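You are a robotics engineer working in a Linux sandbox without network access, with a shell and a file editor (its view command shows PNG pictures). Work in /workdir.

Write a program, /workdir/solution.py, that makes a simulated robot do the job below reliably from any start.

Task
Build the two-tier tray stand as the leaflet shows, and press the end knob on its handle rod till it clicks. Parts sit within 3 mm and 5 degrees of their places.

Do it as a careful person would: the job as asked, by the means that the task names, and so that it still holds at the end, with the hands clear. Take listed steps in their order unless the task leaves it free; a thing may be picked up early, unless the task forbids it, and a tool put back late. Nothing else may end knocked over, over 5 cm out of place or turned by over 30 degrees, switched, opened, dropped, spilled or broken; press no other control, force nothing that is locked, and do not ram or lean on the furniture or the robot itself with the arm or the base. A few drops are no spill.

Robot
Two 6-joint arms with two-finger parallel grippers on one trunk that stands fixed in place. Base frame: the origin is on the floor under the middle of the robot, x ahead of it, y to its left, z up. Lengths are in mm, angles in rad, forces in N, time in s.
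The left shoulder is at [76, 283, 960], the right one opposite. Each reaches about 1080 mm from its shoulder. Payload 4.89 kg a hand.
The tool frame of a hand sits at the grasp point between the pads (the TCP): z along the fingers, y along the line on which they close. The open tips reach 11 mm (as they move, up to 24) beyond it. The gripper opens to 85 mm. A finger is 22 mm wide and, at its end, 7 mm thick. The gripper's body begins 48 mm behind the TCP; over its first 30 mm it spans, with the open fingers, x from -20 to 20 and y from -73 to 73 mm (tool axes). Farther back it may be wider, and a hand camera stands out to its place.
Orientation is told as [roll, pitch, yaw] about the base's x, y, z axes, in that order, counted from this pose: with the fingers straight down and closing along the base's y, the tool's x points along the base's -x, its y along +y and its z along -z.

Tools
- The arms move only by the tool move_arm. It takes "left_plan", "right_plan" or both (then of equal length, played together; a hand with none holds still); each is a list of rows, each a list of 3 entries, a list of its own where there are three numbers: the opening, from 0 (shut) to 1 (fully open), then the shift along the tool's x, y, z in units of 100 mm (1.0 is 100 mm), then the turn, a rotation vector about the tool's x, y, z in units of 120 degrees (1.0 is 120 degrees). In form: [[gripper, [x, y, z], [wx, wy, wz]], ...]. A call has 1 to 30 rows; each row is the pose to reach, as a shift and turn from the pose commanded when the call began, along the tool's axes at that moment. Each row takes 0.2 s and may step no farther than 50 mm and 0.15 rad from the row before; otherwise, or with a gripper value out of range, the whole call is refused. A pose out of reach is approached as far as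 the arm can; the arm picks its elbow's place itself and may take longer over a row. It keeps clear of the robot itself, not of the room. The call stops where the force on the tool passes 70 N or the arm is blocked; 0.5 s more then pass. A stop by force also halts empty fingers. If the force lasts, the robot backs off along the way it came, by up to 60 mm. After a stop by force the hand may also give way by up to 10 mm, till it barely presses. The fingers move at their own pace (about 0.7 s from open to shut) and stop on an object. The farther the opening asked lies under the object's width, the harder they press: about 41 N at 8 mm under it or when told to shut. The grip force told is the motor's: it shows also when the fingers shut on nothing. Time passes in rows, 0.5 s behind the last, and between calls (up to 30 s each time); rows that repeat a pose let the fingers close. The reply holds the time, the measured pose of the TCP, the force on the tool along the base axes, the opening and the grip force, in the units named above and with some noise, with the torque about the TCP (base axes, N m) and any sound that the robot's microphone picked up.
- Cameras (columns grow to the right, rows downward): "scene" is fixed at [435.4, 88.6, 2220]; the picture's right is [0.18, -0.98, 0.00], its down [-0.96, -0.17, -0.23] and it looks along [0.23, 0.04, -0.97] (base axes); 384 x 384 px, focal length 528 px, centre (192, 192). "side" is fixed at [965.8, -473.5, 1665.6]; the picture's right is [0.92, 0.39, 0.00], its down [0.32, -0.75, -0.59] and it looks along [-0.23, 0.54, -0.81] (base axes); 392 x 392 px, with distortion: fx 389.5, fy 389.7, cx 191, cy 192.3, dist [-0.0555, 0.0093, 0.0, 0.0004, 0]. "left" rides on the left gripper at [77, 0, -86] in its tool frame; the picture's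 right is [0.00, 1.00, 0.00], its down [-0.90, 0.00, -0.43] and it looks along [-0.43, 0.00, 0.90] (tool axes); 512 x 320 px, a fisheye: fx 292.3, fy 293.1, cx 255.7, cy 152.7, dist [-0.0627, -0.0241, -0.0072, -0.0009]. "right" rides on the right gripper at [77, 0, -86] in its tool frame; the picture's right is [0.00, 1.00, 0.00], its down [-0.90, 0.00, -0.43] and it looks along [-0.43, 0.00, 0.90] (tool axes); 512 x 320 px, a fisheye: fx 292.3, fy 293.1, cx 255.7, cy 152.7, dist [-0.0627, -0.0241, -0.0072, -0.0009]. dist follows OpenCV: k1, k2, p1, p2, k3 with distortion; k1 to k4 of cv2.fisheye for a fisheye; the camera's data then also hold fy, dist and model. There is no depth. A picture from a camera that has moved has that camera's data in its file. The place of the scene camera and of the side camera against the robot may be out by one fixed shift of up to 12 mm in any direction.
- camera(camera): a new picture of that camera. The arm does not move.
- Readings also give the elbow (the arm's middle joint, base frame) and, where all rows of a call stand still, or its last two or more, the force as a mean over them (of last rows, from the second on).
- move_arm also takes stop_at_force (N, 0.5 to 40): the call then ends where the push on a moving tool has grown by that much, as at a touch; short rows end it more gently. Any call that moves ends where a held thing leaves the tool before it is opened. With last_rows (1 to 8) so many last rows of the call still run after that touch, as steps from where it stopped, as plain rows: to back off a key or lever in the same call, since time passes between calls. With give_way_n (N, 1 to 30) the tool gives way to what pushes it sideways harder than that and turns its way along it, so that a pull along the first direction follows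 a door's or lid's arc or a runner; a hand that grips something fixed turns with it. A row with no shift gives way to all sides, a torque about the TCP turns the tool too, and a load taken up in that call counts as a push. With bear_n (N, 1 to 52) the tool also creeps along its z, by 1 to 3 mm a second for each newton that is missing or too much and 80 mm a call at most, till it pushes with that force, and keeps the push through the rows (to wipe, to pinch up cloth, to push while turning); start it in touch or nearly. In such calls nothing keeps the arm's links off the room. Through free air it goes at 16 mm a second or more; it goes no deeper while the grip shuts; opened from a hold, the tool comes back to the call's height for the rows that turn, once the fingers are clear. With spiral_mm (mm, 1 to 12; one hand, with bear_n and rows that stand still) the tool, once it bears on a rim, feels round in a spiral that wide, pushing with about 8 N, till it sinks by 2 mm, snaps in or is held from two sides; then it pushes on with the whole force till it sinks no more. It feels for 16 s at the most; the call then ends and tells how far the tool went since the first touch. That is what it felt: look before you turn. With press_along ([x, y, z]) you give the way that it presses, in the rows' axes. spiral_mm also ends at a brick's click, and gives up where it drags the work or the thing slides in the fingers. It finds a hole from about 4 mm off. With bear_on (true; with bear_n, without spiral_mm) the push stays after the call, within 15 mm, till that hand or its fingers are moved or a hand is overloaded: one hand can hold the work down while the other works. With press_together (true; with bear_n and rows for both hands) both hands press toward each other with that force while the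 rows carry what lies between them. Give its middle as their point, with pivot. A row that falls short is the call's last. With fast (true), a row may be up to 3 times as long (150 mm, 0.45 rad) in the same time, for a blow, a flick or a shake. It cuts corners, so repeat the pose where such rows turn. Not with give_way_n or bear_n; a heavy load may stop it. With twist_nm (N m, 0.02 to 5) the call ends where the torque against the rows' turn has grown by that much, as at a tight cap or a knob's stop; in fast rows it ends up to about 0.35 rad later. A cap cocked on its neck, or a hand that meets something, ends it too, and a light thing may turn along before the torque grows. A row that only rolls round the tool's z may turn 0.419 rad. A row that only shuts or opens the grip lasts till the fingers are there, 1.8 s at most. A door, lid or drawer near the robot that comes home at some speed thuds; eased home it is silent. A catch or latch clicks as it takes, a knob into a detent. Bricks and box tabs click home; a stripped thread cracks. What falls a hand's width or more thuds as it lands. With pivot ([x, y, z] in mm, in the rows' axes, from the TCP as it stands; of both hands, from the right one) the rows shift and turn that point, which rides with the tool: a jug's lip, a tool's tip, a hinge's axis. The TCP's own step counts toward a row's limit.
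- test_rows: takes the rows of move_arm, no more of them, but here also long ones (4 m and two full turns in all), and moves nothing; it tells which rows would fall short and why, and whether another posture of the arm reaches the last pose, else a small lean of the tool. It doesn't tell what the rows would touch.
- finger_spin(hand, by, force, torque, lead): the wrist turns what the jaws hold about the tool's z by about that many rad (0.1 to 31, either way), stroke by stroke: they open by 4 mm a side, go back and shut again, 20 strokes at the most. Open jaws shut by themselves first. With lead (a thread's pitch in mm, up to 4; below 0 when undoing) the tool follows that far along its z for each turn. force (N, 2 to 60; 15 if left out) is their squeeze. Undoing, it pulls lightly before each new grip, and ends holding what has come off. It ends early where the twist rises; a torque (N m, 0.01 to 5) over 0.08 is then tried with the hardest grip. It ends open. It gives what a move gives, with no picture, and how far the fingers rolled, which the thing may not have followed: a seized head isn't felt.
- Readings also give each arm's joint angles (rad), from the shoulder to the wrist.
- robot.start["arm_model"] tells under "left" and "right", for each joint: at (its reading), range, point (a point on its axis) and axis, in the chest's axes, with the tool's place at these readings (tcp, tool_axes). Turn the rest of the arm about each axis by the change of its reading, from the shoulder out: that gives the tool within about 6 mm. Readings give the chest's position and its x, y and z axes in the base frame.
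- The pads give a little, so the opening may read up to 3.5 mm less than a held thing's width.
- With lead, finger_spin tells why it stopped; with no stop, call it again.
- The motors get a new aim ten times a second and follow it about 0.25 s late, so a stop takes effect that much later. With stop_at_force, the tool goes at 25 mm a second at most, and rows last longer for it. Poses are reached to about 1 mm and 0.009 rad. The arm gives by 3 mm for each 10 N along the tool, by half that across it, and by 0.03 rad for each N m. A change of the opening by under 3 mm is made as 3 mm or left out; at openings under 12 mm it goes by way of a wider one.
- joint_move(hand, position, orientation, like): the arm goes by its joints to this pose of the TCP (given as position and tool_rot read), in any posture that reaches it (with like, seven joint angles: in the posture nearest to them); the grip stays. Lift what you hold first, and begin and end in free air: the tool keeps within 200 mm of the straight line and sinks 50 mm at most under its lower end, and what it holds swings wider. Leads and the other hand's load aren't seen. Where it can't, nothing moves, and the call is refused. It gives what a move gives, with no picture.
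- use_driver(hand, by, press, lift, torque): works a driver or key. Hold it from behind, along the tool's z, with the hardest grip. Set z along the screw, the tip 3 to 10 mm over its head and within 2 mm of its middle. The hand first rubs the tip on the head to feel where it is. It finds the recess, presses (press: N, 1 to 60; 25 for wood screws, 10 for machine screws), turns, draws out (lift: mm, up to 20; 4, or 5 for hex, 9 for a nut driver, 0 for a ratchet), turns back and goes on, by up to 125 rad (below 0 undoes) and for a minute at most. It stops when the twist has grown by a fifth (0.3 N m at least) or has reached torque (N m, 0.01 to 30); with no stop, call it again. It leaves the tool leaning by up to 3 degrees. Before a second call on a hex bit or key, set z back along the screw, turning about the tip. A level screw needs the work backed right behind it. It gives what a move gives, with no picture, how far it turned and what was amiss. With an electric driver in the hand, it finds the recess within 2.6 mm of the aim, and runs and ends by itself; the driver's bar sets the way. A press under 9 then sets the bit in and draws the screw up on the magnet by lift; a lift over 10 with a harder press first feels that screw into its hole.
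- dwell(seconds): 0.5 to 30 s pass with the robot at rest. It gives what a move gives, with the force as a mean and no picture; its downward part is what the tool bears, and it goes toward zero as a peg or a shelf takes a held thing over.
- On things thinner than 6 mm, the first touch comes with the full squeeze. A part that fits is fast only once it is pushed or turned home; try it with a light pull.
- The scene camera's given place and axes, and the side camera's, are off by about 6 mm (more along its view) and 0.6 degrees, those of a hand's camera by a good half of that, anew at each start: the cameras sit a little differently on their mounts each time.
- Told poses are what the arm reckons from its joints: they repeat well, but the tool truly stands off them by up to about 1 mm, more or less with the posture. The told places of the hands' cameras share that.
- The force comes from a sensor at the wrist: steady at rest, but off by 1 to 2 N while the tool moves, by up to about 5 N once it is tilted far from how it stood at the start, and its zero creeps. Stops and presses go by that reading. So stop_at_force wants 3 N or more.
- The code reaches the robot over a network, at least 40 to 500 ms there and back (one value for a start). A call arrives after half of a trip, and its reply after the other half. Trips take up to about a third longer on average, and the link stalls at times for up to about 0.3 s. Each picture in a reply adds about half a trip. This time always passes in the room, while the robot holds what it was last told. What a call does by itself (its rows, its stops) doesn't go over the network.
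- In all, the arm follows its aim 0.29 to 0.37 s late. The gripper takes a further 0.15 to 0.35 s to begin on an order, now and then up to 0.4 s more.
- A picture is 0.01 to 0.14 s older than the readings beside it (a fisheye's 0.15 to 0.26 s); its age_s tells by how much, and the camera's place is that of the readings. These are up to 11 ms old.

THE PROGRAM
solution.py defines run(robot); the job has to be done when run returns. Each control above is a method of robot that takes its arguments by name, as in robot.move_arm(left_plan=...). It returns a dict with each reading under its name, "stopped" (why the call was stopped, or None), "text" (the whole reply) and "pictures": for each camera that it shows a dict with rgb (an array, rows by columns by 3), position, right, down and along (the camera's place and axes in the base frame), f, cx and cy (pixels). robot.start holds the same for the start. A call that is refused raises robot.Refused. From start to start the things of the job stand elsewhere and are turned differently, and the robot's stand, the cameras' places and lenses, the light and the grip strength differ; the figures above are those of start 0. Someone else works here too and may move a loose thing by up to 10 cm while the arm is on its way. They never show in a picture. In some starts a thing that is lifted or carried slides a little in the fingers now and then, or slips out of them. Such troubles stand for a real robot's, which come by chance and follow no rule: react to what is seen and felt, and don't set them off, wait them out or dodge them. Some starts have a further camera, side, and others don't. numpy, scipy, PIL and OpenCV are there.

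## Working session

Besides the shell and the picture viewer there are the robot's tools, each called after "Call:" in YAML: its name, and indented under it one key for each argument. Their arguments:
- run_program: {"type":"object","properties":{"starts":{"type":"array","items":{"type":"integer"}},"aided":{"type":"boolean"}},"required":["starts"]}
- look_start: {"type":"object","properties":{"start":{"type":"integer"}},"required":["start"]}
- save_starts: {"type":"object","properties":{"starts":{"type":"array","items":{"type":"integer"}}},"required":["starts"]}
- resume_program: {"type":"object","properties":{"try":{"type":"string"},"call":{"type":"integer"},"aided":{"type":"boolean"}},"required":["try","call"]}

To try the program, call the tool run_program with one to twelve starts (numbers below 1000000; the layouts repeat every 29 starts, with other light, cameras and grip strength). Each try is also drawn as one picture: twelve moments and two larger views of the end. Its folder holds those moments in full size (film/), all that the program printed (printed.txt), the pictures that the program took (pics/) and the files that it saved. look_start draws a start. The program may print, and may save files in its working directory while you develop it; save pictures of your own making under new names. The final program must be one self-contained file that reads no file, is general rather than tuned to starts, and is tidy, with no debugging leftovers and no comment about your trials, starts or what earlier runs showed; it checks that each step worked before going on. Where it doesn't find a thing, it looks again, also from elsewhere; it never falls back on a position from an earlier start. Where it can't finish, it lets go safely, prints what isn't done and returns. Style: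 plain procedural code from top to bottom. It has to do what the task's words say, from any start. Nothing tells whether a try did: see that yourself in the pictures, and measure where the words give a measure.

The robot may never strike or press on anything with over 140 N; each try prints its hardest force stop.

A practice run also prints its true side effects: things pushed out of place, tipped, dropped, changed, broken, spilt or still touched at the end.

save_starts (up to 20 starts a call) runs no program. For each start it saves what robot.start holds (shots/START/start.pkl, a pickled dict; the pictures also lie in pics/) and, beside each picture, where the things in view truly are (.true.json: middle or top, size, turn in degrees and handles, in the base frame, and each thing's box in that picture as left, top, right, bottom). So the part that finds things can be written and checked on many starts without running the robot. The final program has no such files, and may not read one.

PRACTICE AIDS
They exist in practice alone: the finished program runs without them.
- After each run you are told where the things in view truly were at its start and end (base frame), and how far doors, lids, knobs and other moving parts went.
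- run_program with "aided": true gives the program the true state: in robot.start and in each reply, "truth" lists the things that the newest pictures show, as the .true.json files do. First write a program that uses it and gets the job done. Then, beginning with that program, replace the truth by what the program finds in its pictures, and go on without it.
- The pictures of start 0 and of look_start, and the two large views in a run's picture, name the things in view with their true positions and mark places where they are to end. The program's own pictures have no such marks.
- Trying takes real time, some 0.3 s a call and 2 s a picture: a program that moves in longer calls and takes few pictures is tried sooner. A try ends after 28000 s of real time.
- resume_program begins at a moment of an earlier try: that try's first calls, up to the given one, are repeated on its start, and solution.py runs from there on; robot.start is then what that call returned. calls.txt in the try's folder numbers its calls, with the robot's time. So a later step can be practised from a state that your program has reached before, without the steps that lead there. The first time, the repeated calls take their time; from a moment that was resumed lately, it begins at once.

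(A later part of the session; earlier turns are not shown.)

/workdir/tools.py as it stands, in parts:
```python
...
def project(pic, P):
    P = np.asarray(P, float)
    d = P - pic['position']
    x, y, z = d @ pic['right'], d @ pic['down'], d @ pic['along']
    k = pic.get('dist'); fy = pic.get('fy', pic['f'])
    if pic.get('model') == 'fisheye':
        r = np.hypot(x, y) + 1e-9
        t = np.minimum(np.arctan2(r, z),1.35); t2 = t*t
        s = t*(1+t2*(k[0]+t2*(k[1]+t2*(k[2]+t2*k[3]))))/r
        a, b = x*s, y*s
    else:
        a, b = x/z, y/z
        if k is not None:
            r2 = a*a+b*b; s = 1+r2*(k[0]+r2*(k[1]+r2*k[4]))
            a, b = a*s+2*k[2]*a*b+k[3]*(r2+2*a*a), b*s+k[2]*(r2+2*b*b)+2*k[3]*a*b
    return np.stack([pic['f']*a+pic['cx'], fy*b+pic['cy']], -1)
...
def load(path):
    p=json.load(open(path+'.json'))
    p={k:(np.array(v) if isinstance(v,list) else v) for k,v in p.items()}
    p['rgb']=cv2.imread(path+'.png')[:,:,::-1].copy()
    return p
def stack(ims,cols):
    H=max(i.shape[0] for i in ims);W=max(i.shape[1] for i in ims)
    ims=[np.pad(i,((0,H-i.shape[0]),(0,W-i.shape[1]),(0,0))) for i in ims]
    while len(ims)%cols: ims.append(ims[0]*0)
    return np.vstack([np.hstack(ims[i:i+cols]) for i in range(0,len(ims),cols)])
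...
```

View /workdir/v/a.png

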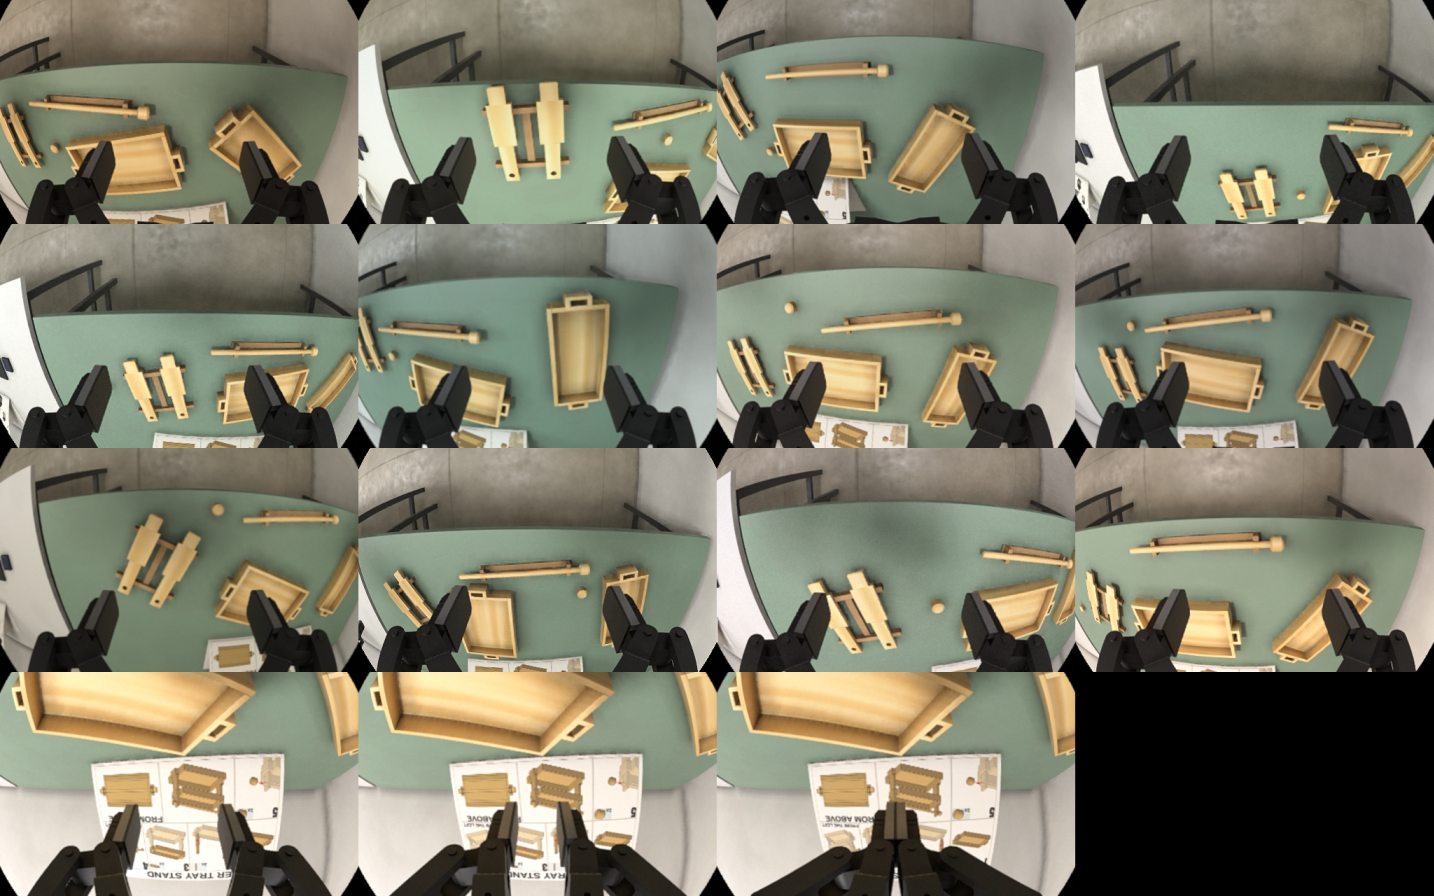

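```bash
mkdir -p /workdir/src; cd /workdir/src; cat > p1_base.py <<'EOF'
"""Build the two-tier tray stand and press the end knob on its handle rod.

Lengths are in mm, angles in rad, poses are 4 x 4 matrices in the base frame.
The stand's frame lies under the middle of the wide tray: x across it, y along it, z up.
"""
import cv2
import numpy as np
from scipy.ndimage import gaussian_filter1d, maximum_filter1d
from scipy.spatial import cKDTree
from scipy.spatial.transform import Rotation

# ---------------------------------------------------------------- the kit

TRAY_HEIGHT, TRAY_WALL, TRAY_FLOOR, TRAY_END = 36.0, 9.0, 6.0, 125.0
TRAY_SIDE = {"wide": 85.0, "narrow": 60.0}
SLOT = 130.5                                   # from a tray's middle to the middle of a slot
FOOT, SHOULDER, HOLE, TOP = 32.0, 121.0, 202.0, 221.0   # along an upright, from its lower end
SHAFT, ROD = 286.0, 309.0                      # along the rod, from its tip
KNOB = 23.0
X, Y, Z = np.eye(3)
RANDOM = np.random.default_rng(0)


# ---------------------------------------------------------------- poses

def pose(place=(0, 0, 0), axes=np.eye(3)):
    T = np.eye(4)
    T[:3, :3], T[:3, 3] = axes, place
    return T


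def shift(x=0.0, y=0.0, z=0.0):
    return pose((x, y, z))


def turn(vector):
    return pose(axes=Rotation.from_rotvec(np.asarray(vector, float)).as_matrix())


def turn_of(T):
    return Rotation.from_matrix(T[:3, :3]).as_rotvec()


def inverse(T):
    return pose(-T[:3, :3].T @ T[:3, 3], T[:3, :3].T)


def at(T, points=(0, 0, 0)):
    return np.asarray(points, float) @ T[:3, :3].T + T[:3, 3]


def unit(v):
    v = np.asarray(v, float)
    return v / (np.linalg.norm(v, axis=-1, keepdims=True) + 1e-12)


def heading(v):
    return np.arctan2(v[1], v[0])


def wrap(angle, period=2 * np.pi):
    return (angle + period / 2) % period - period / 2


def swing(a, b):
    """The shortest turn that takes direction a to direction b."""
    axis = np.cross(a, b)
    return turn(unit(axis) * np.arctan2(np.linalg.norm(axis), np.dot(a, b)))


def moved(T, step, pivot):
    """T shifted by step[:3] and turned by step[3:] about a pivot, all in base axes."""
    return pose(pivot + step[:3]) @ turn(step[3:]) @ pose(-pivot) @ T


# ---------------------------------------------------------------- models of the parts

def line_points(a, b, normal_a, normal_b):
    """Points on an edge: place, tangent and the normals of the two faces that meet there."""
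    a, b = np.array(a, float), np.array(b, float)
    count = max(2, int(np.linalg.norm(b - a) / 2.5))
    places = a + np.linspace(1.5, np.linalg.norm(b - a) - 1.5, count)[:, None] * unit(b - a)
    return np.hstack([places, np.tile(np.r_[unit(b - a), normal_a, normal_b], (count, 1))])


def prism_edges(outline, low, high, facing=(-1, 1), hollow=False):
    """Edges of an anticlockwise outline drawn out along z."""
    corners = np.array([(x, y, 0) for x, y in outline], float)
    normals = np.cross(unit(np.roll(corners, -1, 0) - corners), Z) * (-1 if hollow else 1)
    edges = []
    for a, b, n, before in zip(corners, np.roll(corners, -1, 0), normals, np.roll(normals, 1, 0)):
        edges.append(line_points(a + low * Z, b + low * Z, n, facing[0] * Z))
        edges.append(line_points(a + high * Z, b + high * Z, n, facing[1] * Z))
        edges.append(line_points(a + low * Z, a + high * Z, n, before))
    return edges


def ring_points(centre, radius, normal_a, normal_b):
    """Points on a circle about z; the normals are given as (outward, along z)."""
    angles = np.arange(24) * np.pi / 12
    out = np.c_[np.cos(angles), np.sin(angles), 0 * angles]
    normals = [unit(n[0] * out + n[1] * Z) for n in (normal_a, normal_b)]
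    return np.hstack([centre + radius * out, np.cross(Z, out)] + normals)


def rectangle(x, y, middle=0.0):
    return [(x, middle - y), (x, middle + y), (-x, middle + y), (-x, middle - y)]


def tray_model(side):
    half = [(side, -TRAY_END), (side, TRAY_END), (25, TRAY_END), (25, 143.5), (-25, 143.5), (-25, TRAY_END)]
    edges = prism_edges(half + [(-x, -y) for x, y in half], 0, TRAY_HEIGHT)
    inner, end = side - TRAY_WALL, TRAY_END - TRAY_WALL
    edges += prism_edges(rectangle(inner, end), TRAY_FLOOR, TRAY_HEIGHT, (1, 1), hollow=True)[1::3]
    boxes = [((-side, -TRAY_END, 0), (side, TRAY_END, TRAY_FLOOR))]
    for s in (-1, 1):
        rims = prism_edges(rectangle(15.5, 5.5, s * SLOT), 0, TRAY_HEIGHT, hollow=True)
        edges += rims[0::3] + rims[1::3]
        boxes += [((s * inner, -TRAY_END, 0), (s * side, TRAY_END, TRAY_HEIGHT)),
                  ((-side, s * end, 0), (side, s * TRAY_END, TRAY_HEIGHT)),
                  ((-25, s * TRAY_END, 0), (25, s * 143.5, TRAY_HEIGHT))]
    return dict(edges=edges, boxes=boxes, barrels=[], middle=np.array([0, 0, TRAY_HEIGHT / 2]))


def upright_model():
    half = [(15, 0), (15, FOOT), (23, FOOT), (23, SHOULDER), (15, SHOULDER), (15, TOP)]
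    edges = prism_edges(half + [(-x, y) for x, y in half[::-1]], -5, 5)
    edges += [ring_points(np.array([0, HOLE, 5 * s]), 6.4, (-1, 0), (0, s)) for s in (-1, 1)]
    stood_up = np.kron(np.eye(4), turn(X * np.pi / 2)[:3, :3].T)
    return dict(edges=[e @ stood_up for e in edges], barrels=[], middle=np.array([0, 0, TOP / 2]),
                boxes=[((-15, -5, 0), (15, 5, TOP)), ((-23, -5, FOOT), (23, 5, SHOULDER))])


def turned_model(profile):
    """A part turned about z, from its profile of (height, radius)."""
    steps = np.diff(np.array(profile, float), axis=0)
    normals = [(0, -1)] + [(dz, -dr) for dz, dr in steps] + [(0, 1)]
    edges = [ring_points(z * Z, r, normals[i], normals[i + 1]) for i, (z, r) in enumerate(profile)]
    barrels = [(a[0], b[0], a[1]) for a, b in zip(profile, profile[1:]) if a[1] == b[1]]
    return dict(edges=edges, barrels=barrels, middle=profile[-1][0] / 2 * Z,
                boxes=[((-r, -r, low), (r, r, high)) for low, high, r in barrels])


MODELS = {
    "wide": tray_model(TRAY_SIDE["wide"]),
    "narrow": tray_model(TRAY_SIDE["narrow"]),
    "upright": upright_model(),
    "rod": turned_model([(0, 4.8), (1.5, 6), (SHAFT, 6), (SHAFT, 10.5), (SHAFT + 3, 13), (ROD - 4, 13), (ROD, 9.5)]),
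    "knob": turned_model([(0, 10.5), (3, 13), (KNOB - 4, 13), (KNOB, 9.5)]),
}


def finger_reach(opening):
    """How far the finger tips reach beyond the TCP."""
    return np.sqrt(57.0 ** 2 - (opening / 2 - 5) ** 2) - 33.0


def hand_boxes(opening):
    """The gripper and its wrist in the tool frame."""
    half, tip = opening / 2, finger_reach(opening)
    boxes = [((-20, -half - 31, -78), (20, half + 31, -48)), ((-39, -45, -170), (39, 45, -70)),
             ((-50, -50, -290), (50, 50, -170))]
    for s in (-1, 1):
        boxes += [((-11, s * half, tip - 38), (11, s * (half + 8), tip)),
                  ((-14, s * half, tip - 52), (14, s * (half + 17), tip - 22)),
                  ((-20, s * half, -60), (20, s * (half + 31), tip - 42))]
    return boxes
EOF
cat > p2_vision.py <<'EOF'


# ---------------------------------------------------------------- pictures

def project(view, points):
    """Pixels of base-frame points; those that the camera cannot see land far outside the picture."""
    lens = view["lens"]
    x, y, z = np.moveaxis(at(inverse(view["T"]), points), -1, 0)
    k = lens.get("dist", np.zeros(5))
    off_axis = np.hypot(x, y) + 1e-9
    angle = np.arctan2(off_axis, z)
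    if lens.get("model") == "fisheye":
        a2, limit = angle ** 2, 1.02
        scale = angle * (1 + a2 * (k[0] + a2 * (k[1] + a2 * (k[2] + a2 * k[3])))) / off_axis
    else:
        r2, limit = np.tan(angle) ** 2, 0.8
        scale = (1 + r2 * (k[0] + r2 * k[1])) / np.maximum(z, 1e-6)
    pixels = np.stack([lens["f"] * x * scale + lens["cx"], lens.get("fy", lens["f"]) * y * scale + lens["cy"]], -1)
    return np.where((angle < limit)[..., None], pixels, -1000.0)


def in_picture(view, pixels, margin=4):
    rows, columns = view["rgb"].shape[:2]
    return np.all((pixels > margin) & (pixels < np.array([columns, rows]) - 1 - margin), -1)


def read_pixels(image, pixels):
    return cv2.remap(image, pixels.astype(np.float32), None, cv2.INTER_LINEAR, borderMode=cv2.BORDER_REPLICATE)


def make_view(picture, mount, hands, tint=None):
    """A picture with its camera, the hands that hide things in it, and its maps of wood and table."""
    rgb = picture["rgb"].astype(np.float32)
    smooth = cv2.GaussianBlur(rgb, (0, 0), 0.7)
    red, green, blue = np.moveaxis(np.log(smooth + 6), -1, 0)
    lit = smooth[..., 1] > 50
    if tint is None:
        greenish = lit & (blue < green) & (smooth[..., 1] < 240)
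        table = greenish & (red - green < np.percentile((red - green)[greenish], 30))
        tint = np.median((red - green)[table]), np.median((red - blue)[table])
    redder, warmer = red - green - tint[0], red - blue - tint[1]
    glare = np.clip((smooth[..., 0] - 235) / 15, 0, 1)
    wood = np.clip((warmer - 0.2 + 0.14 * glare) / (0.14 - 0.08 * glare), 0, 1)
    table = np.clip((0.12 - redder) / 0.06, 0, 1) * lit * (1 - glare)
    axes = np.column_stack([picture[name] for name in ("right", "down", "along")])
    told = pose(picture["position"], Rotation.from_matrix(axes).as_matrix())
    return dict(rgb=rgb, wood=wood.astype(np.float32), table=table.astype(np.float32), tint=tint, told=told,
                T=told @ mount, hands=hands, lens={k: v for k, v in picture.items() if k != "rgb"})


def crosses_boxes(T, boxes, points, eye, margin):
    """Which sight lines from the points to the eye pass through boxes given in the frame T."""
    back = inverse(T)
    start = at(back, points)
    way = at(back, eye) - start + 1e-9
    hit = np.zeros(len(points), bool)
    for corners in boxes:
        a = (np.min(corners, 0) - margin - start) / way
        b = (np.max(corners, 0) + margin - start) / way
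        hit |= np.maximum(np.minimum(a, b).max(1), 0) < np.minimum(np.maximum(a, b).min(1), 1)
    return hit


def crosses_barrels(T, barrels, points, eye):
    back = inverse(T)
    start = at(back, points)
    way = at(back, eye) - start + 1e-9
    hit = np.zeros(len(points), bool)
    for low, high, radius in barrels:
        a, b = (low + 0.1 - start[:, 2]) / way[:, 2], (high - 0.1 - start[:, 2]) / way[:, 2]
        first, last = np.maximum(np.minimum(a, b), 0), np.minimum(np.maximum(a, b), 1)
        nearest = np.clip(-(start[:, :2] * way[:, :2]).sum(1) / (way[:, :2] ** 2).sum(1), first, last)
        hit |= (first < last) & (np.linalg.norm(start[:, :2] + nearest[:, None] * way[:, :2], axis=1) < radius - 0.15)
    return hit


def hidden(view, points, parts):
    eye = at(view["T"])
    hit = np.zeros(len(points), bool)
    for T, opening in view["hands"]:
        hit |= crosses_boxes(T, hand_boxes(opening), points, eye, 2.5)
    for part in parts:
        model = MODELS[part["kind"]]
        if model["barrels"]:
            hit |= crosses_barrels(part["T"], model["barrels"], points, eye)
        else:
            hit |= crosses_boxes(part["T"], model["boxes"], points, eye, -0.05)
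    return hit


# ---------------------------------------------------------------- fitting models to edges

def make_part(kind, T, spread, twist, pivot=None):
    """A part believed to be at T, within spread (mm) and twist (rad) about the pivot, along base axes."""
    return dict(kind=kind, T=T, guess=T, sigma=np.r_[np.ones(3) * spread, np.ones(3) * twist],
                pivot=MODELS[kind]["middle"] if pivot is None else at(inverse(T), pivot), score=0.0, seen=0)


def visible_edges(view, part, parts):
    """The part's edge points that show in the view, with their pixels and normals in the picture."""
    model, T = MODELS[part["kind"]], part["T"]
    eye = at(inverse(T), at(view["T"]))
    edges = list(model["edges"])
    for low, high, radius in model["barrels"]:
        aside = np.arccos(min(radius / (np.hypot(eye[0], eye[1]) + 1e-9), 1))
        for s in (-1, 1):
            out = turn(Z * (heading(eye) + s * aside))[:3, 0]
            round_it = 0.5 * np.cross(Z, out)
            edges.append(line_points(low * Z + radius * out, high * Z + radius * out, out + round_it, out - round_it))
    line = np.concatenate([np.full(len(e), i) for i, e in enumerate(edges)])
    place, tangent, normal_a, normal_b = np.hsplit(np.vstack(edges), 4)
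    facing_a, facing_b = ((n * (eye - place)).sum(1) > 0 for n in (normal_a, normal_b))
    points = at(T, place)
    pixels = project(view, points)
    keep = np.flatnonzero((facing_a | facing_b) & in_picture(view, pixels))
    keep = keep[~hidden(view, at(T, (place + 0.1 * (normal_a + normal_b))[keep]), parts)]
    points, pixels = points[keep], pixels[keep]
    slope = np.stack([(project(view, points + 0.01 * axis) - pixels) / 0.01 for axis in (X, Y, Z)], -1)
    along = np.einsum("nij,nj->ni", slope, tangent[keep] @ T[:3, :3].T)
    normal = unit(along)[:, ::-1] * (1, -1)
    outward = np.einsum("nij,nj->ni", slope, (normal_a + normal_b)[keep] @ T[:3, :3].T)
    normal *= np.where((normal * outward).sum(1) < 0, -1, 1)[:, None]
    return dict(points=points, pixels=pixels, normal=normal, gain=np.einsum("ni,nij->nj", normal, slope),
                outline=(facing_a != facing_b)[keep], line=line[keep],
                weight=np.clip(np.linalg.norm(along, axis=1), 0.05, 1.0))


def edge_strength(view, edges, offsets):
    """How much each offset along each point's normal looks like an edge of wood."""
    normal = edges["normal"][:, None]
    across = edges["pixels"][:, None] + offsets[:, None] * normal
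    sideways = normal[..., ::-1] * (1, -1)
    colour = sum(read_pixels(view["rgb"], across + s * sideways) for s in (-1.2, 0, 1.2)) / 3
    step = offsets[1] - offsets[0]
    change = np.linalg.norm(gaussian_filter1d(colour, 0.7 / step, axis=1, order=1, mode="nearest"), axis=2) / step
    wood = read_pixels(view["wood"], across - 2 * normal)
    wood = np.where(edges["outline"][:, None], wood, np.minimum(wood, read_pixels(view["wood"], across + 2 * normal)))
    level = gaussian_filter1d(colour.mean(2), 2 / step, axis=1, mode="nearest") + 40
    return change, (0.1 + 0.9 * wood) * change / (change + 0.07 * level)


def lever(edges, pivot):
    """Pixels that each edge point moves for a shift and a turn about the pivot."""
    return np.hstack([edges["gain"], np.cross(edges["points"] - pivot, edges["gain"])])


def search_pose(part, views, parts):
    """Move the part to the pose within its spread whose edges match the pictures best."""
    pivot = at(part["T"], part["pivot"])
    offsets = np.arange(-60.0, 61)
    levers, strengths = [], []
    for view in views:
        edges = visible_edges(view, part, parts)
        if len(edges["line"]):
            weight = edges["weight"] * np.where(edges["outline"], 1.0, 0.6) / np.bincount(edges["line"])[edges["line"]] ** 0.3
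            levers.append(lever(edges, pivot))
            strengths.append(edge_strength(view, edges, offsets)[1] ** 2 * weight[:, None])
    if not levers:
        return
    some = RANDOM.permutation(sum(map(len, levers)))[:500]
    levers, strengths = np.vstack(levers)[some], np.vstack(strengths)[some]
    strengths[:, [0, -1]] = 0
    steps = RANDOM.normal(size=(2500, 6)) * part["sigma"]
    for blur in (3.0, 2.5, 2.0, 1.5, 1.0, 1.0, 0.7, 0.7):
        wide = gaussian_filter1d(maximum_filter1d(strengths, 2 * int(blur / 1.5) + 1, axis=1), blur, axis=1)
        index = np.clip(steps @ levers.T + 60.5, 0, 120).astype(int)
        score = wide[np.arange(len(levers)), index].sum(1) * (1 - 0.004 * ((steps / part["sigma"]) ** 2).sum(1))
        best = steps[np.argsort(-score)[:40]]
        a, b, c = RANDOM.integers(40, size=(3, 900))
        steps = np.vstack([best, best[a] + 0.6 * (best[b] - best[c]) + RANDOM.normal(size=(900, 6)) * part["sigma"] * 0.02 * blur])
    part["T"] = moved(part["T"], best[0], pivot)


def match_edges(view, parts, reach):
    """For each part its visible edge points, each with the offset to the edge found and a weight."""
    found = [visible_edges(view, part, parts) for part in parts]
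    pixels, normal = (np.vstack([e[name] for e in found]) for name in ("pixels", "normal"))
    line = np.concatenate([e["line"] + 1000 * i for i, e in enumerate(found)])
    a, b = cKDTree(pixels).query_pairs(5.5, output_type="ndarray").T
    near = (line[a] != line[b]) & (np.abs((normal[a] * normal[b]).sum(1)) > 0.85)
    near &= np.abs(((pixels[a] - pixels[b]) * normal[a]).sum(1)) < 3.5
    crowded = np.zeros(len(line), bool)
    crowded[a[near]] = crowded[b[near]] = True
    offsets = np.arange(-8, 8.1, 0.5)
    for edges, close in zip(found, np.split(crowded, np.cumsum([len(e["line"]) for e in found])[:-1])):
        edges["offset"] = edges["strength"] = np.zeros(len(close))
        if len(close):
            change, strength = edge_strength(view, edges, offsets)
            peak = (change[:, 1:-1] >= change[:, :-2]) & (change[:, 1:-1] > change[:, 2:])
            merit = peak * strength[:, 1:-1] ** 2 * np.exp(-0.5 * (offsets[1:-1] / reach) ** 2)
            rows, i = np.arange(len(close)), merit.argmax(1) + 1
            left, middle, right = change[rows, i - 1], change[rows, i], change[rows, i + 1]
            edges["offset"] = offsets[i] + np.clip(0.25 * (right - left) / (2 * middle - left - right + 1e-6), -0.5, 0.5)
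            edges["strength"] = strength[rows, i] * (merit.max(1) > 0)
        edges["trust"] = edges["weight"] * edges["strength"] ** 2 * np.where(close, 0.25 * edges["outline"], 1.0)
    return found


def refine(parts, views, slack=(0.5, 0.002), mount_slack=(1e-3, 1e-6), reaches=(3.0, 2.0, 1.5, 1.2)):
    """Fit the parts and the cameras to the edges together.

    Each camera may be off by slack (mm, rad), all alike by mount_slack; that common part is returned.
    """
    first_view = 6 * len(parts)
    size = first_view + 6 * len(views) + 6
    sigma = np.concatenate([p["sigma"] for p in parts] + [np.repeat(slack, 3)] * len(views) + [np.repeat(mount_slack, 3)])
    state = np.zeros(size)
    for i, p in enumerate(parts):
        state[6 * i:6 * i + 6] = np.r_[at(p["T"], p["pivot"]) - at(p["guess"], p["pivot"]), turn_of(p["T"] @ inverse(p["guess"]))]
    for reach in reaches:
        blocks, errors, trusts, owners, marks = [], [], [], [], []
        for j, view in enumerate(views):
            own = first_view + 6 * j
            step = state[own:own + 6] + state[-6:]
            view = dict(view, T=view["T"] @ pose(step[:3]) @ turn(step[3:]))
            for i, edges in enumerate(match_edges(view, parts, reach)):
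                block = np.zeros((len(edges["line"]), size))
                block[:, 6 * i:6 * i + 6] = lever(edges, at(parts[i]["T"], parts[i]["pivot"]))
                block[:, own:own + 6] = block[:, -6:] = -lever(edges, at(view["T"])) @ np.kron(np.eye(2), view["T"][:3, :3])
                blocks.append(block)
                errors.append(edges["offset"])
                trusts.append(edges["trust"])
                owners.append(np.full(len(block), i))
                marks.append(np.c_[edges["weight"] * np.where(edges["outline"], 1.0, 0.3), edges["strength"]])
        A, error, trust, owner, mark = map(np.concatenate, (blocks, errors, trusts, owners, marks))
        step = np.zeros(size)
        for scale in (reach, reach * 0.7, reach * 0.5, reach * 0.4):
            weight = 4 * trust / (1 + ((error - A @ step) / scale) ** 2) ** 2
            step = np.linalg.solve(A.T @ (A * weight[:, None]) + np.diag(sigma ** -2), A.T @ (weight * error) - state / sigma ** 2)
        state += step
        for i, p in enumerate(parts):
            p["T"] = moved(p["T"], step[6 * i:6 * i + 6], at(p["T"], p["pivot"]))
    agrees = (np.abs(error - A @ step) < 1.1) & (mark[:, 1] > 0.3)
    for i, p in enumerate(parts):
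        p["seen"] = mark[owner == i, 0].sum()
        p["score"] = (mark[:, 0] * agrees)[owner == i].sum() / (p["seen"] + 5)
    return pose(state[-6:-3]) @ turn(state[-3:])


def fit(parts, views, **options):
    """Search for each part whose place is loosely known, then refine them all."""
    for part in parts:
        if part["sigma"][:3].max() > 1.2 or part["sigma"][3:].max() > 0.02:
            search_pose(part, views, parts)
            if part["sigma"][:3].max() > 5:
                search_pose(part, views, parts)
    return refine(parts, views, **options)


# ---------------------------------------------------------------- finding parts on the table

CELL = 3.0
GRID = np.stack(np.meshgrid(np.arange(450, 1250, CELL), np.arange(-650, 850, CELL), indexing="ij"), -1)


def top_map(view, heights):
    """Seen from above: 1 where there is wood at all these heights, -1 on bare table, 0 where unknown."""
    maps = []
    for height in heights:
        points = np.dstack([GRID, np.full(GRID.shape[:2], height)])
        pixels = project(view, points)
        known = in_picture(view, pixels, 1)
        known[known] = ~hidden(view, points[known], [])
        maps.append(read_pixels(view["wood"] * (view["rgb"][..., 0] > 60) - view["table"], pixels) * known)
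    return np.min(maps, 0).astype(np.float32)


def footprint(kind, T):
    """A template of the part at T seen from above: positive on it, negative in a band round it."""
    model = MODELS[kind]
    half = int(np.linalg.norm(model["middle"] * 2) / 2 / CELL) + 12 if kind not in TRAY_SIDE else 58
    inside = np.zeros((2 * half + 1, 2 * half + 1), np.uint8)
    for box in model["boxes"]:
        corners = np.stack(np.meshgrid(*np.transpose(box)), -1).reshape(-1, 3)
        cells = (at(T, corners) - at(T, model["middle"]))[:, 1::-1] / CELL + half
        cv2.fillConvexPoly(inside, cv2.convexHull(np.round(cells * 16).astype(np.int32)), 1, shift=4)
    inside = cv2.erode(inside, np.ones((2, 2), np.uint8))
    band = (cv2.distanceTransform(1 - inside, cv2.DIST_L2, 3) < 4.5) & (inside == 0)
    return (0.5 * inside / inside.sum() - 0.5 * band / band.sum()).astype(np.float32)


def candidates(view, kind, lying, count):
    """The best places for a part that rests like the pose lying, turned any way about the vertical."""
    model = MODELS[kind]
    heights = at(lying, np.reshape(model["boxes"], (-1, 3)))[:, 2]
    middle = at(lying, model["middle"])
    seen = top_map(view, (heights.min(), heights.max()) if kind in TRAY_SIDE else (middle[2],))
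    degrees = [0] if kind == "knob" else range(0, 180 if kind in TRAY_SIDE else 360, 5)
    poses = [turn(Z * np.radians(d)) @ pose(-middle) @ lying for d in degrees]
    scores = np.array([cv2.filter2D(seen, -1, footprint(kind, T), borderType=cv2.BORDER_CONSTANT) for T in poses])
    best, found = scores.max(0), []
    while len(found) < count and best.max() > 0.35:
        i, j = np.unravel_index(best.argmax(), best.shape)
        found.append((best[i, j], shift(*GRID[i, j], middle[2]) @ poses[scores[:, i, j].argmax()]))
        best[np.linalg.norm(GRID - GRID[i, j], axis=-1) < 45] = 0
    return found
EOF
cd ..; cat > t_detect.py <<'EOF'
import pickle, json, time, sys
exec(open('src/p1_base.py').read()+open('src/p2_vision.py').read())
NAME={'wide':'wide pine tray','narrow':'narrow pine tray','upright':'pine upright','rod':'handle rod','knob':'end knob'}
LY={'wide':shift(z=740),'narrow':shift(z=740),'upright':shift(z=761)@turn(Z*np.pi/2)@turn(X*np.pi/2),'rod':shift(z=764)@turn(Y*np.pi/2),'knob':shift(z=740)}
def tool(d,h): return pose(d[h+'_position'],Rotation.from_euler('xyz',d[h+'_tool_rot']).as_matrix()@np.diag([-1.,1,-1]))
for s in range(int(sys.argv[1]),int(sys.argv[2])):
    d=pickle.load(open(f'shots/{s}/start.pkl','rb'))
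    hands=[(tool(d,h),85) for h in ('left','right')]
    for c in ['scene']:
        v=make_view(d['pictures'][c],np.eye(4),hands)
        th=json.load(open(f'shots/{s}/pics/000_{c}.true.json'))['things']
        t0=time.time(); out=[]
        for k in NAME:
            tr=[t for t in th if t['name']==NAME[k]]
            o=[]
            for sc,T in candidates(v,k,LY[k],3 if k=='upright' else 2):
                m=at(T,MODELS[k]['middle'])
                e=min([np.linalg.norm(m[:2]-t['centre'][:2]) for t in tr]+[999])
                p=make_part(k,T,(8,8,6),(0.005,0.005,0.04)); fit([p],[v])
                o.append('%.2f/%d/%.2f'%(sc,e,p['score']))
            out.append(k[0]+' '+' '.join(o))
        print(s,' | '.join(out),'%.1fs'%(time.time()-t0))
EOF
python3 t_detect.py 0 29
```

```text
0 w 0.84/7/0.92 0.59/342/0.66 | n 0.74/9/0.93 0.55/54/0.93 | u 0.69/369/0.41 0.67/9/0.76 0.66/412/0.34 | r 0.45/9/0.92 0.37/47/0.70 | k 0.81/8/0.37 0.71/252/0.40 4.6s
1 w 0.67/5/0.89 0.48/347/0.46 | n 0.52/319/0.67 0.50/32/0.94 | u 0.69/278/0.36 0.65/235/0.35 0.64/319/0.33 | r 0.45/14/0.92 0.38/31/0.76 | k 0.76/10/0.48 0.60/298/0.39 4.4s
2 w 0.79/25/0.84 0.56/369/0.43 | n 0.64/28/0.84 0.53/65/0.90 | u 0.68/359/0.45 0.63/314/0.36 0.63/405/0.34 | r 0.41/21/0.93 0.35/31/0.70 | k 0.79/25/0.48 0.55/384/0.36 4.1s
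3 w 0.76/8/0.89 0.65/425/0.40 | n 0.78/7/0.79 0.57/41/0.79 | u 0.49/12/0.63 0.45/8/0.78 0.44/433/0.61 | r 0.43/6/0.88 0.42/43/0.71 | k 0.71/10/0.54 0.69/721/0.50 4.3s
4 w 0.65/6/0.68 0.57/360/0.40 | n 0.64/10/0.82 0.50/349/0.62 | u 0.68/273/0.31 0.63/227/0.36 0.56/318/0.27 | r 0.35/410/0.73 | k 0.76/6/0.34 0.47/130/0.41 4.6s
5 w 0.72/13/0.94 0.59/276/0.61 | n 0.66/31/0.94 0.54/302/0.74 | u 0.69/323/0.36 0.65/367/0.24 0.64/276/0.24 | r 0.47/12/0.92 0.40/48/0.74 | k 0.78/15/0.53 0.70/437/0.46 3.8s
6 w 0.78/6/0.81 0.64/369/0.42 | n 0.75/4/0.72 0.53/51/0.85 | u 0.66/335/0.43 0.63/289/0.39 0.57/378/0.29 | r 0.39/10/0.86 0.35/379/0.66 | k 0.80/6/0.25 0.51/89/0.13 4.6s
7 w 0.77/4/0.96 0.51/46/0.96 | n 0.54/391/0.65 0.53/398/0.63 | u 0.69/303/0.40 0.67/346/0.26 0.64/258/0.35 | r 0.46/9/0.93 0.39/245/0.39 | k 0.80/3/0.51 0.71/379/0.47 4.3s
8 w 0.61/12/0.76 0.56/419/0.44 | n 0.59/31/0.91 0.53/30/0.80 | u 0.69/266/0.33 0.68/309/0.26 0.65/220/0.26 | r 0.42/19/0.90 0.37/481/0.46 | k 0.77/13/0.50 0.68/571/0.48 4.7s
9 w 0.62/386/0.39 0.60/8/0.96 | n 0.57/12/0.94 0.48/360/0.66 | u 0.56/355/0.40 0.56/394/0.45 0.52/320/0.18 | r 0.42/14/0.91 0.37/31/0.72 | k 0.74/8/0.49 0.59/428/0.40 5.0s
10 w 0.68/30/0.93 0.64/300/0.59 | n 0.71/30/0.96 0.54/15/0.97 | u 0.68/332/0.35 0.67/367/0.18 0.66/299/0.31 | r 0.40/31/0.92 0.40/235/0.64 | k 0.81/31/0.51 0.70/361/0.43 4.4s
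11 w 0.70/25/0.92 0.62/412/0.53 | n 0.69/28/0.89 0.52/71/0.86 | u 0.69/416/0.35 0.65/372/0.37 0.63/328/0.38 | r 0.39/25/0.79 | k 0.68/769/0.33 0.53/494/0.11 4.6s
12 w 0.80/3/0.69 0.67/321/0.36 | n 0.76/1/0.80 0.53/46/0.81 | u 0.66/263/0.23 0.64/303/0.32 0.63/219/0.33 | r 0.37/237/0.45 0.37/7/0.77 | k 0.72/3/0.52 0.67/570/0.40 4.6s
13 w 0.67/14/0.85 0.59/336/0.50 | n 0.68/16/0.89 0.51/333/0.75 | u 0.69/292/0.20 0.67/247/0.41 0.64/199/0.36 | r 0.39/15/0.92 0.37/379/0.43 | k 0.78/10/0.49 0.68/576/0.48 4.5s
14 w 0.71/20/0.93 0.52/56/0.93 | n 0.56/28/0.87 0.51/389/0.69 | u 0.70/351/0.21 0.69/313/0.43 0.65/277/0.38 | r 0.43/21/0.91 0.37/113/0.40 | k 0.80/17/0.44 0.67/326/0.42 4.8s
15 w 0.71/5/0.91 0.52/48/0.91 | n 0.50/306/0.59 0.50/342/0.55 | u 0.69/284/0.27 0.68/240/0.41 0.66/197/0.27 | r 0.44/5/0.92 0.38/44/0.79 | k 0.78/8/0.26 0.69/288/0.49 4.6s
16 w 0.78/19/0.89 0.67/302/0.46 | n 0.77/14/0.86 0.54/59/0.86 | u 0.70/321/0.43 0.67/284/0.36 0.62/252/0.31 | r 0.46/23/0.90 0.39/59/0.87 | k 0.74/19/0.61 0.73/437/0.39 4.3s
17 w 0.74/17/0.94 0.69/325/0.42 | n 0.75/16/0.84 0.52/345/0.59 | u 0.50/18/0.42 0.47/10/0.74 0.41/293/0.49 | r 0.37/241/0.66 0.36/328/0.40 | k 0.80/16/0.33 0.69/368/0.55 5.0s
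18 w 0.63/42/0.97 0.63/412/0.61 | n 0.62/39/0.97 0.50/373/0.62 | u 0.65/306/0.31 0.53/346/0.26 0.50/266/0.25 | r 0.38/519/0.49 | k 0.72/41/0.50 0.52/221/0.10 4.7s
19 w 0.69/13/0.89 0.63/357/0.59 | n 0.65/17/0.93 0.51/50/0.93 | u 0.56/7/0.90 0.49/13/0.89 0.48/246/0.22 | r 0.36/253/0.70 | k 0.79/11/0.42 0.51/74/0.11 4.6s
20 w 0.66/9/0.94 0.46/55/0.95 | n 0.51/362/0.77 0.45/351/0.68 | u 0.71/375/0.41 0.65/333/0.34 0.62/291/0.37 | r 0.47/9/0.84 0.35/53/0.70 | k 0.79/5/0.49 0.56/339/0.23 4.7s
21 w 0.68/22/0.89 0.64/411/0.53 | n 0.72/23/0.91 0.54/25/0.91 | u 0.69/348/0.44 0.67/392/0.38 0.66/300/0.36 | r 0.45/24/0.92 0.40/369/0.40 | k 0.81/21/0.36 0.71/56/0.54 4.6s
22 w 0.83/11/0.90 0.66/268/0.51 | n 0.81/13/0.90 0.57/37/0.91 | u 0.68/379/0.41 0.67/9/0.78 0.66/9/0.79 | r 0.37/232/0.37 0.37/1/0.89 | k 0.73/9/0.30 0.68/378/0.48 4.6s
23 w 0.77/27/0.89 0.61/368/0.60 | n 0.69/23/0.96 0.53/313/0.58 | u 0.62/26/0.80 0.61/24/0.81 0.60/357/0.37 | r 0.36/418/0.50 | k 0.79/26/0.47 0.55/311/0.31 4.7s
24 w 0.72/10/0.90 0.52/35/0.91 | n 0.50/378/0.64 0.50/382/0.58 | u 0.68/395/0.32 0.66/353/0.41 0.64/313/0.34 | r 0.41/10/0.80 0.37/244/0.39 | k 0.79/13/0.49 0.71/456/0.49 4.6s
25 w 0.83/13/0.82 0.55/374/0.66 | n 0.66/17/0.94 0.53/373/0.61 | u 0.69/430/0.26 0.66/468/0.28 0.65/393/0.26 | r 0.43/11/0.89 0.36/331/0.39 | k 0.85/11/0.32 0.71/370/0.37 4.3s
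26 w 0.79/20/0.73 0.69/351/0.47 | n 0.78/22/0.81 0.53/56/0.86 | u 0.67/314/0.42 0.65/356/0.26 0.62/267/0.33 | r 0.44/18/0.89 0.38/288/0.68 | k 0.77/20/0.23 0.68/153/0.33 4.7s
27 w 0.75/10/0.89 0.67/348/0.47 | n 0.80/13/0.83 0.55/34/0.87 | u 0.67/365/0.28 0.66/410/0.33 0.62/321/0.39 | r 0.46/12/0.88 0.38/51/0.74 | k 0.78/9/0.40 0.68/381/0.34 4.9s
28 w 0.80/9/0.95 0.55/36/0.95 | n 0.52/343/0.60 0.51/327/0.61 | u 0.68/381/0.41 0.66/335/0.29 0.64/426/0.33 | r 0.41/8/0.92 | k 0.82/5/0.37 0.64/408/0.46 4.7s
```

```bash
cd /workdir; cat > t_map.py <<'EOF'
import pickle, json, time, sys
from tools import stack
exec(open('src/p1_base.py').read()+open('src/p2_vision.py').read())
def tool(d,h): return pose(d[h+'_position'],Rotation.from_euler('xyz',d[h+'_tool_rot']).as_matrix()@np.diag([-1.,1,-1]))
ims=[]
for s,c in [(0,'scene'),(1,'scene'),(4,'scene'),(9,'scene'),(15,'left'),(20,'right'),(22,'right'),(23,'left'),(1,'left')]:
    d=pickle.load(open(f'shots/{s}/start.pkl','rb'))
    hands=[(tool(d,h),85) for h in ('left','right')]
    v=make_view(d['pictures'][c],np.eye(4),hands)
    ims.append(cv2.cvtColor(((top_map(v,(761,))+1)*127).astype(np.uint8),cv2.COLOR_GRAY2BGR)[::-1,::-1]); print(np.round(v['tint'],2))
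cv2.imwrite('v/a.png',stack(ims,3))
EOF
python3 t_map.py
```

```text
[-0.09  0.03]
[-0.06  0.17]
[-0.12  0.04]
[-0.11  0.06]
[-0.2  -0.08]
[-0.12  0.07]
[-0.11  0.01]
[-0.08  0.08]
[-0.08  0.13]
```

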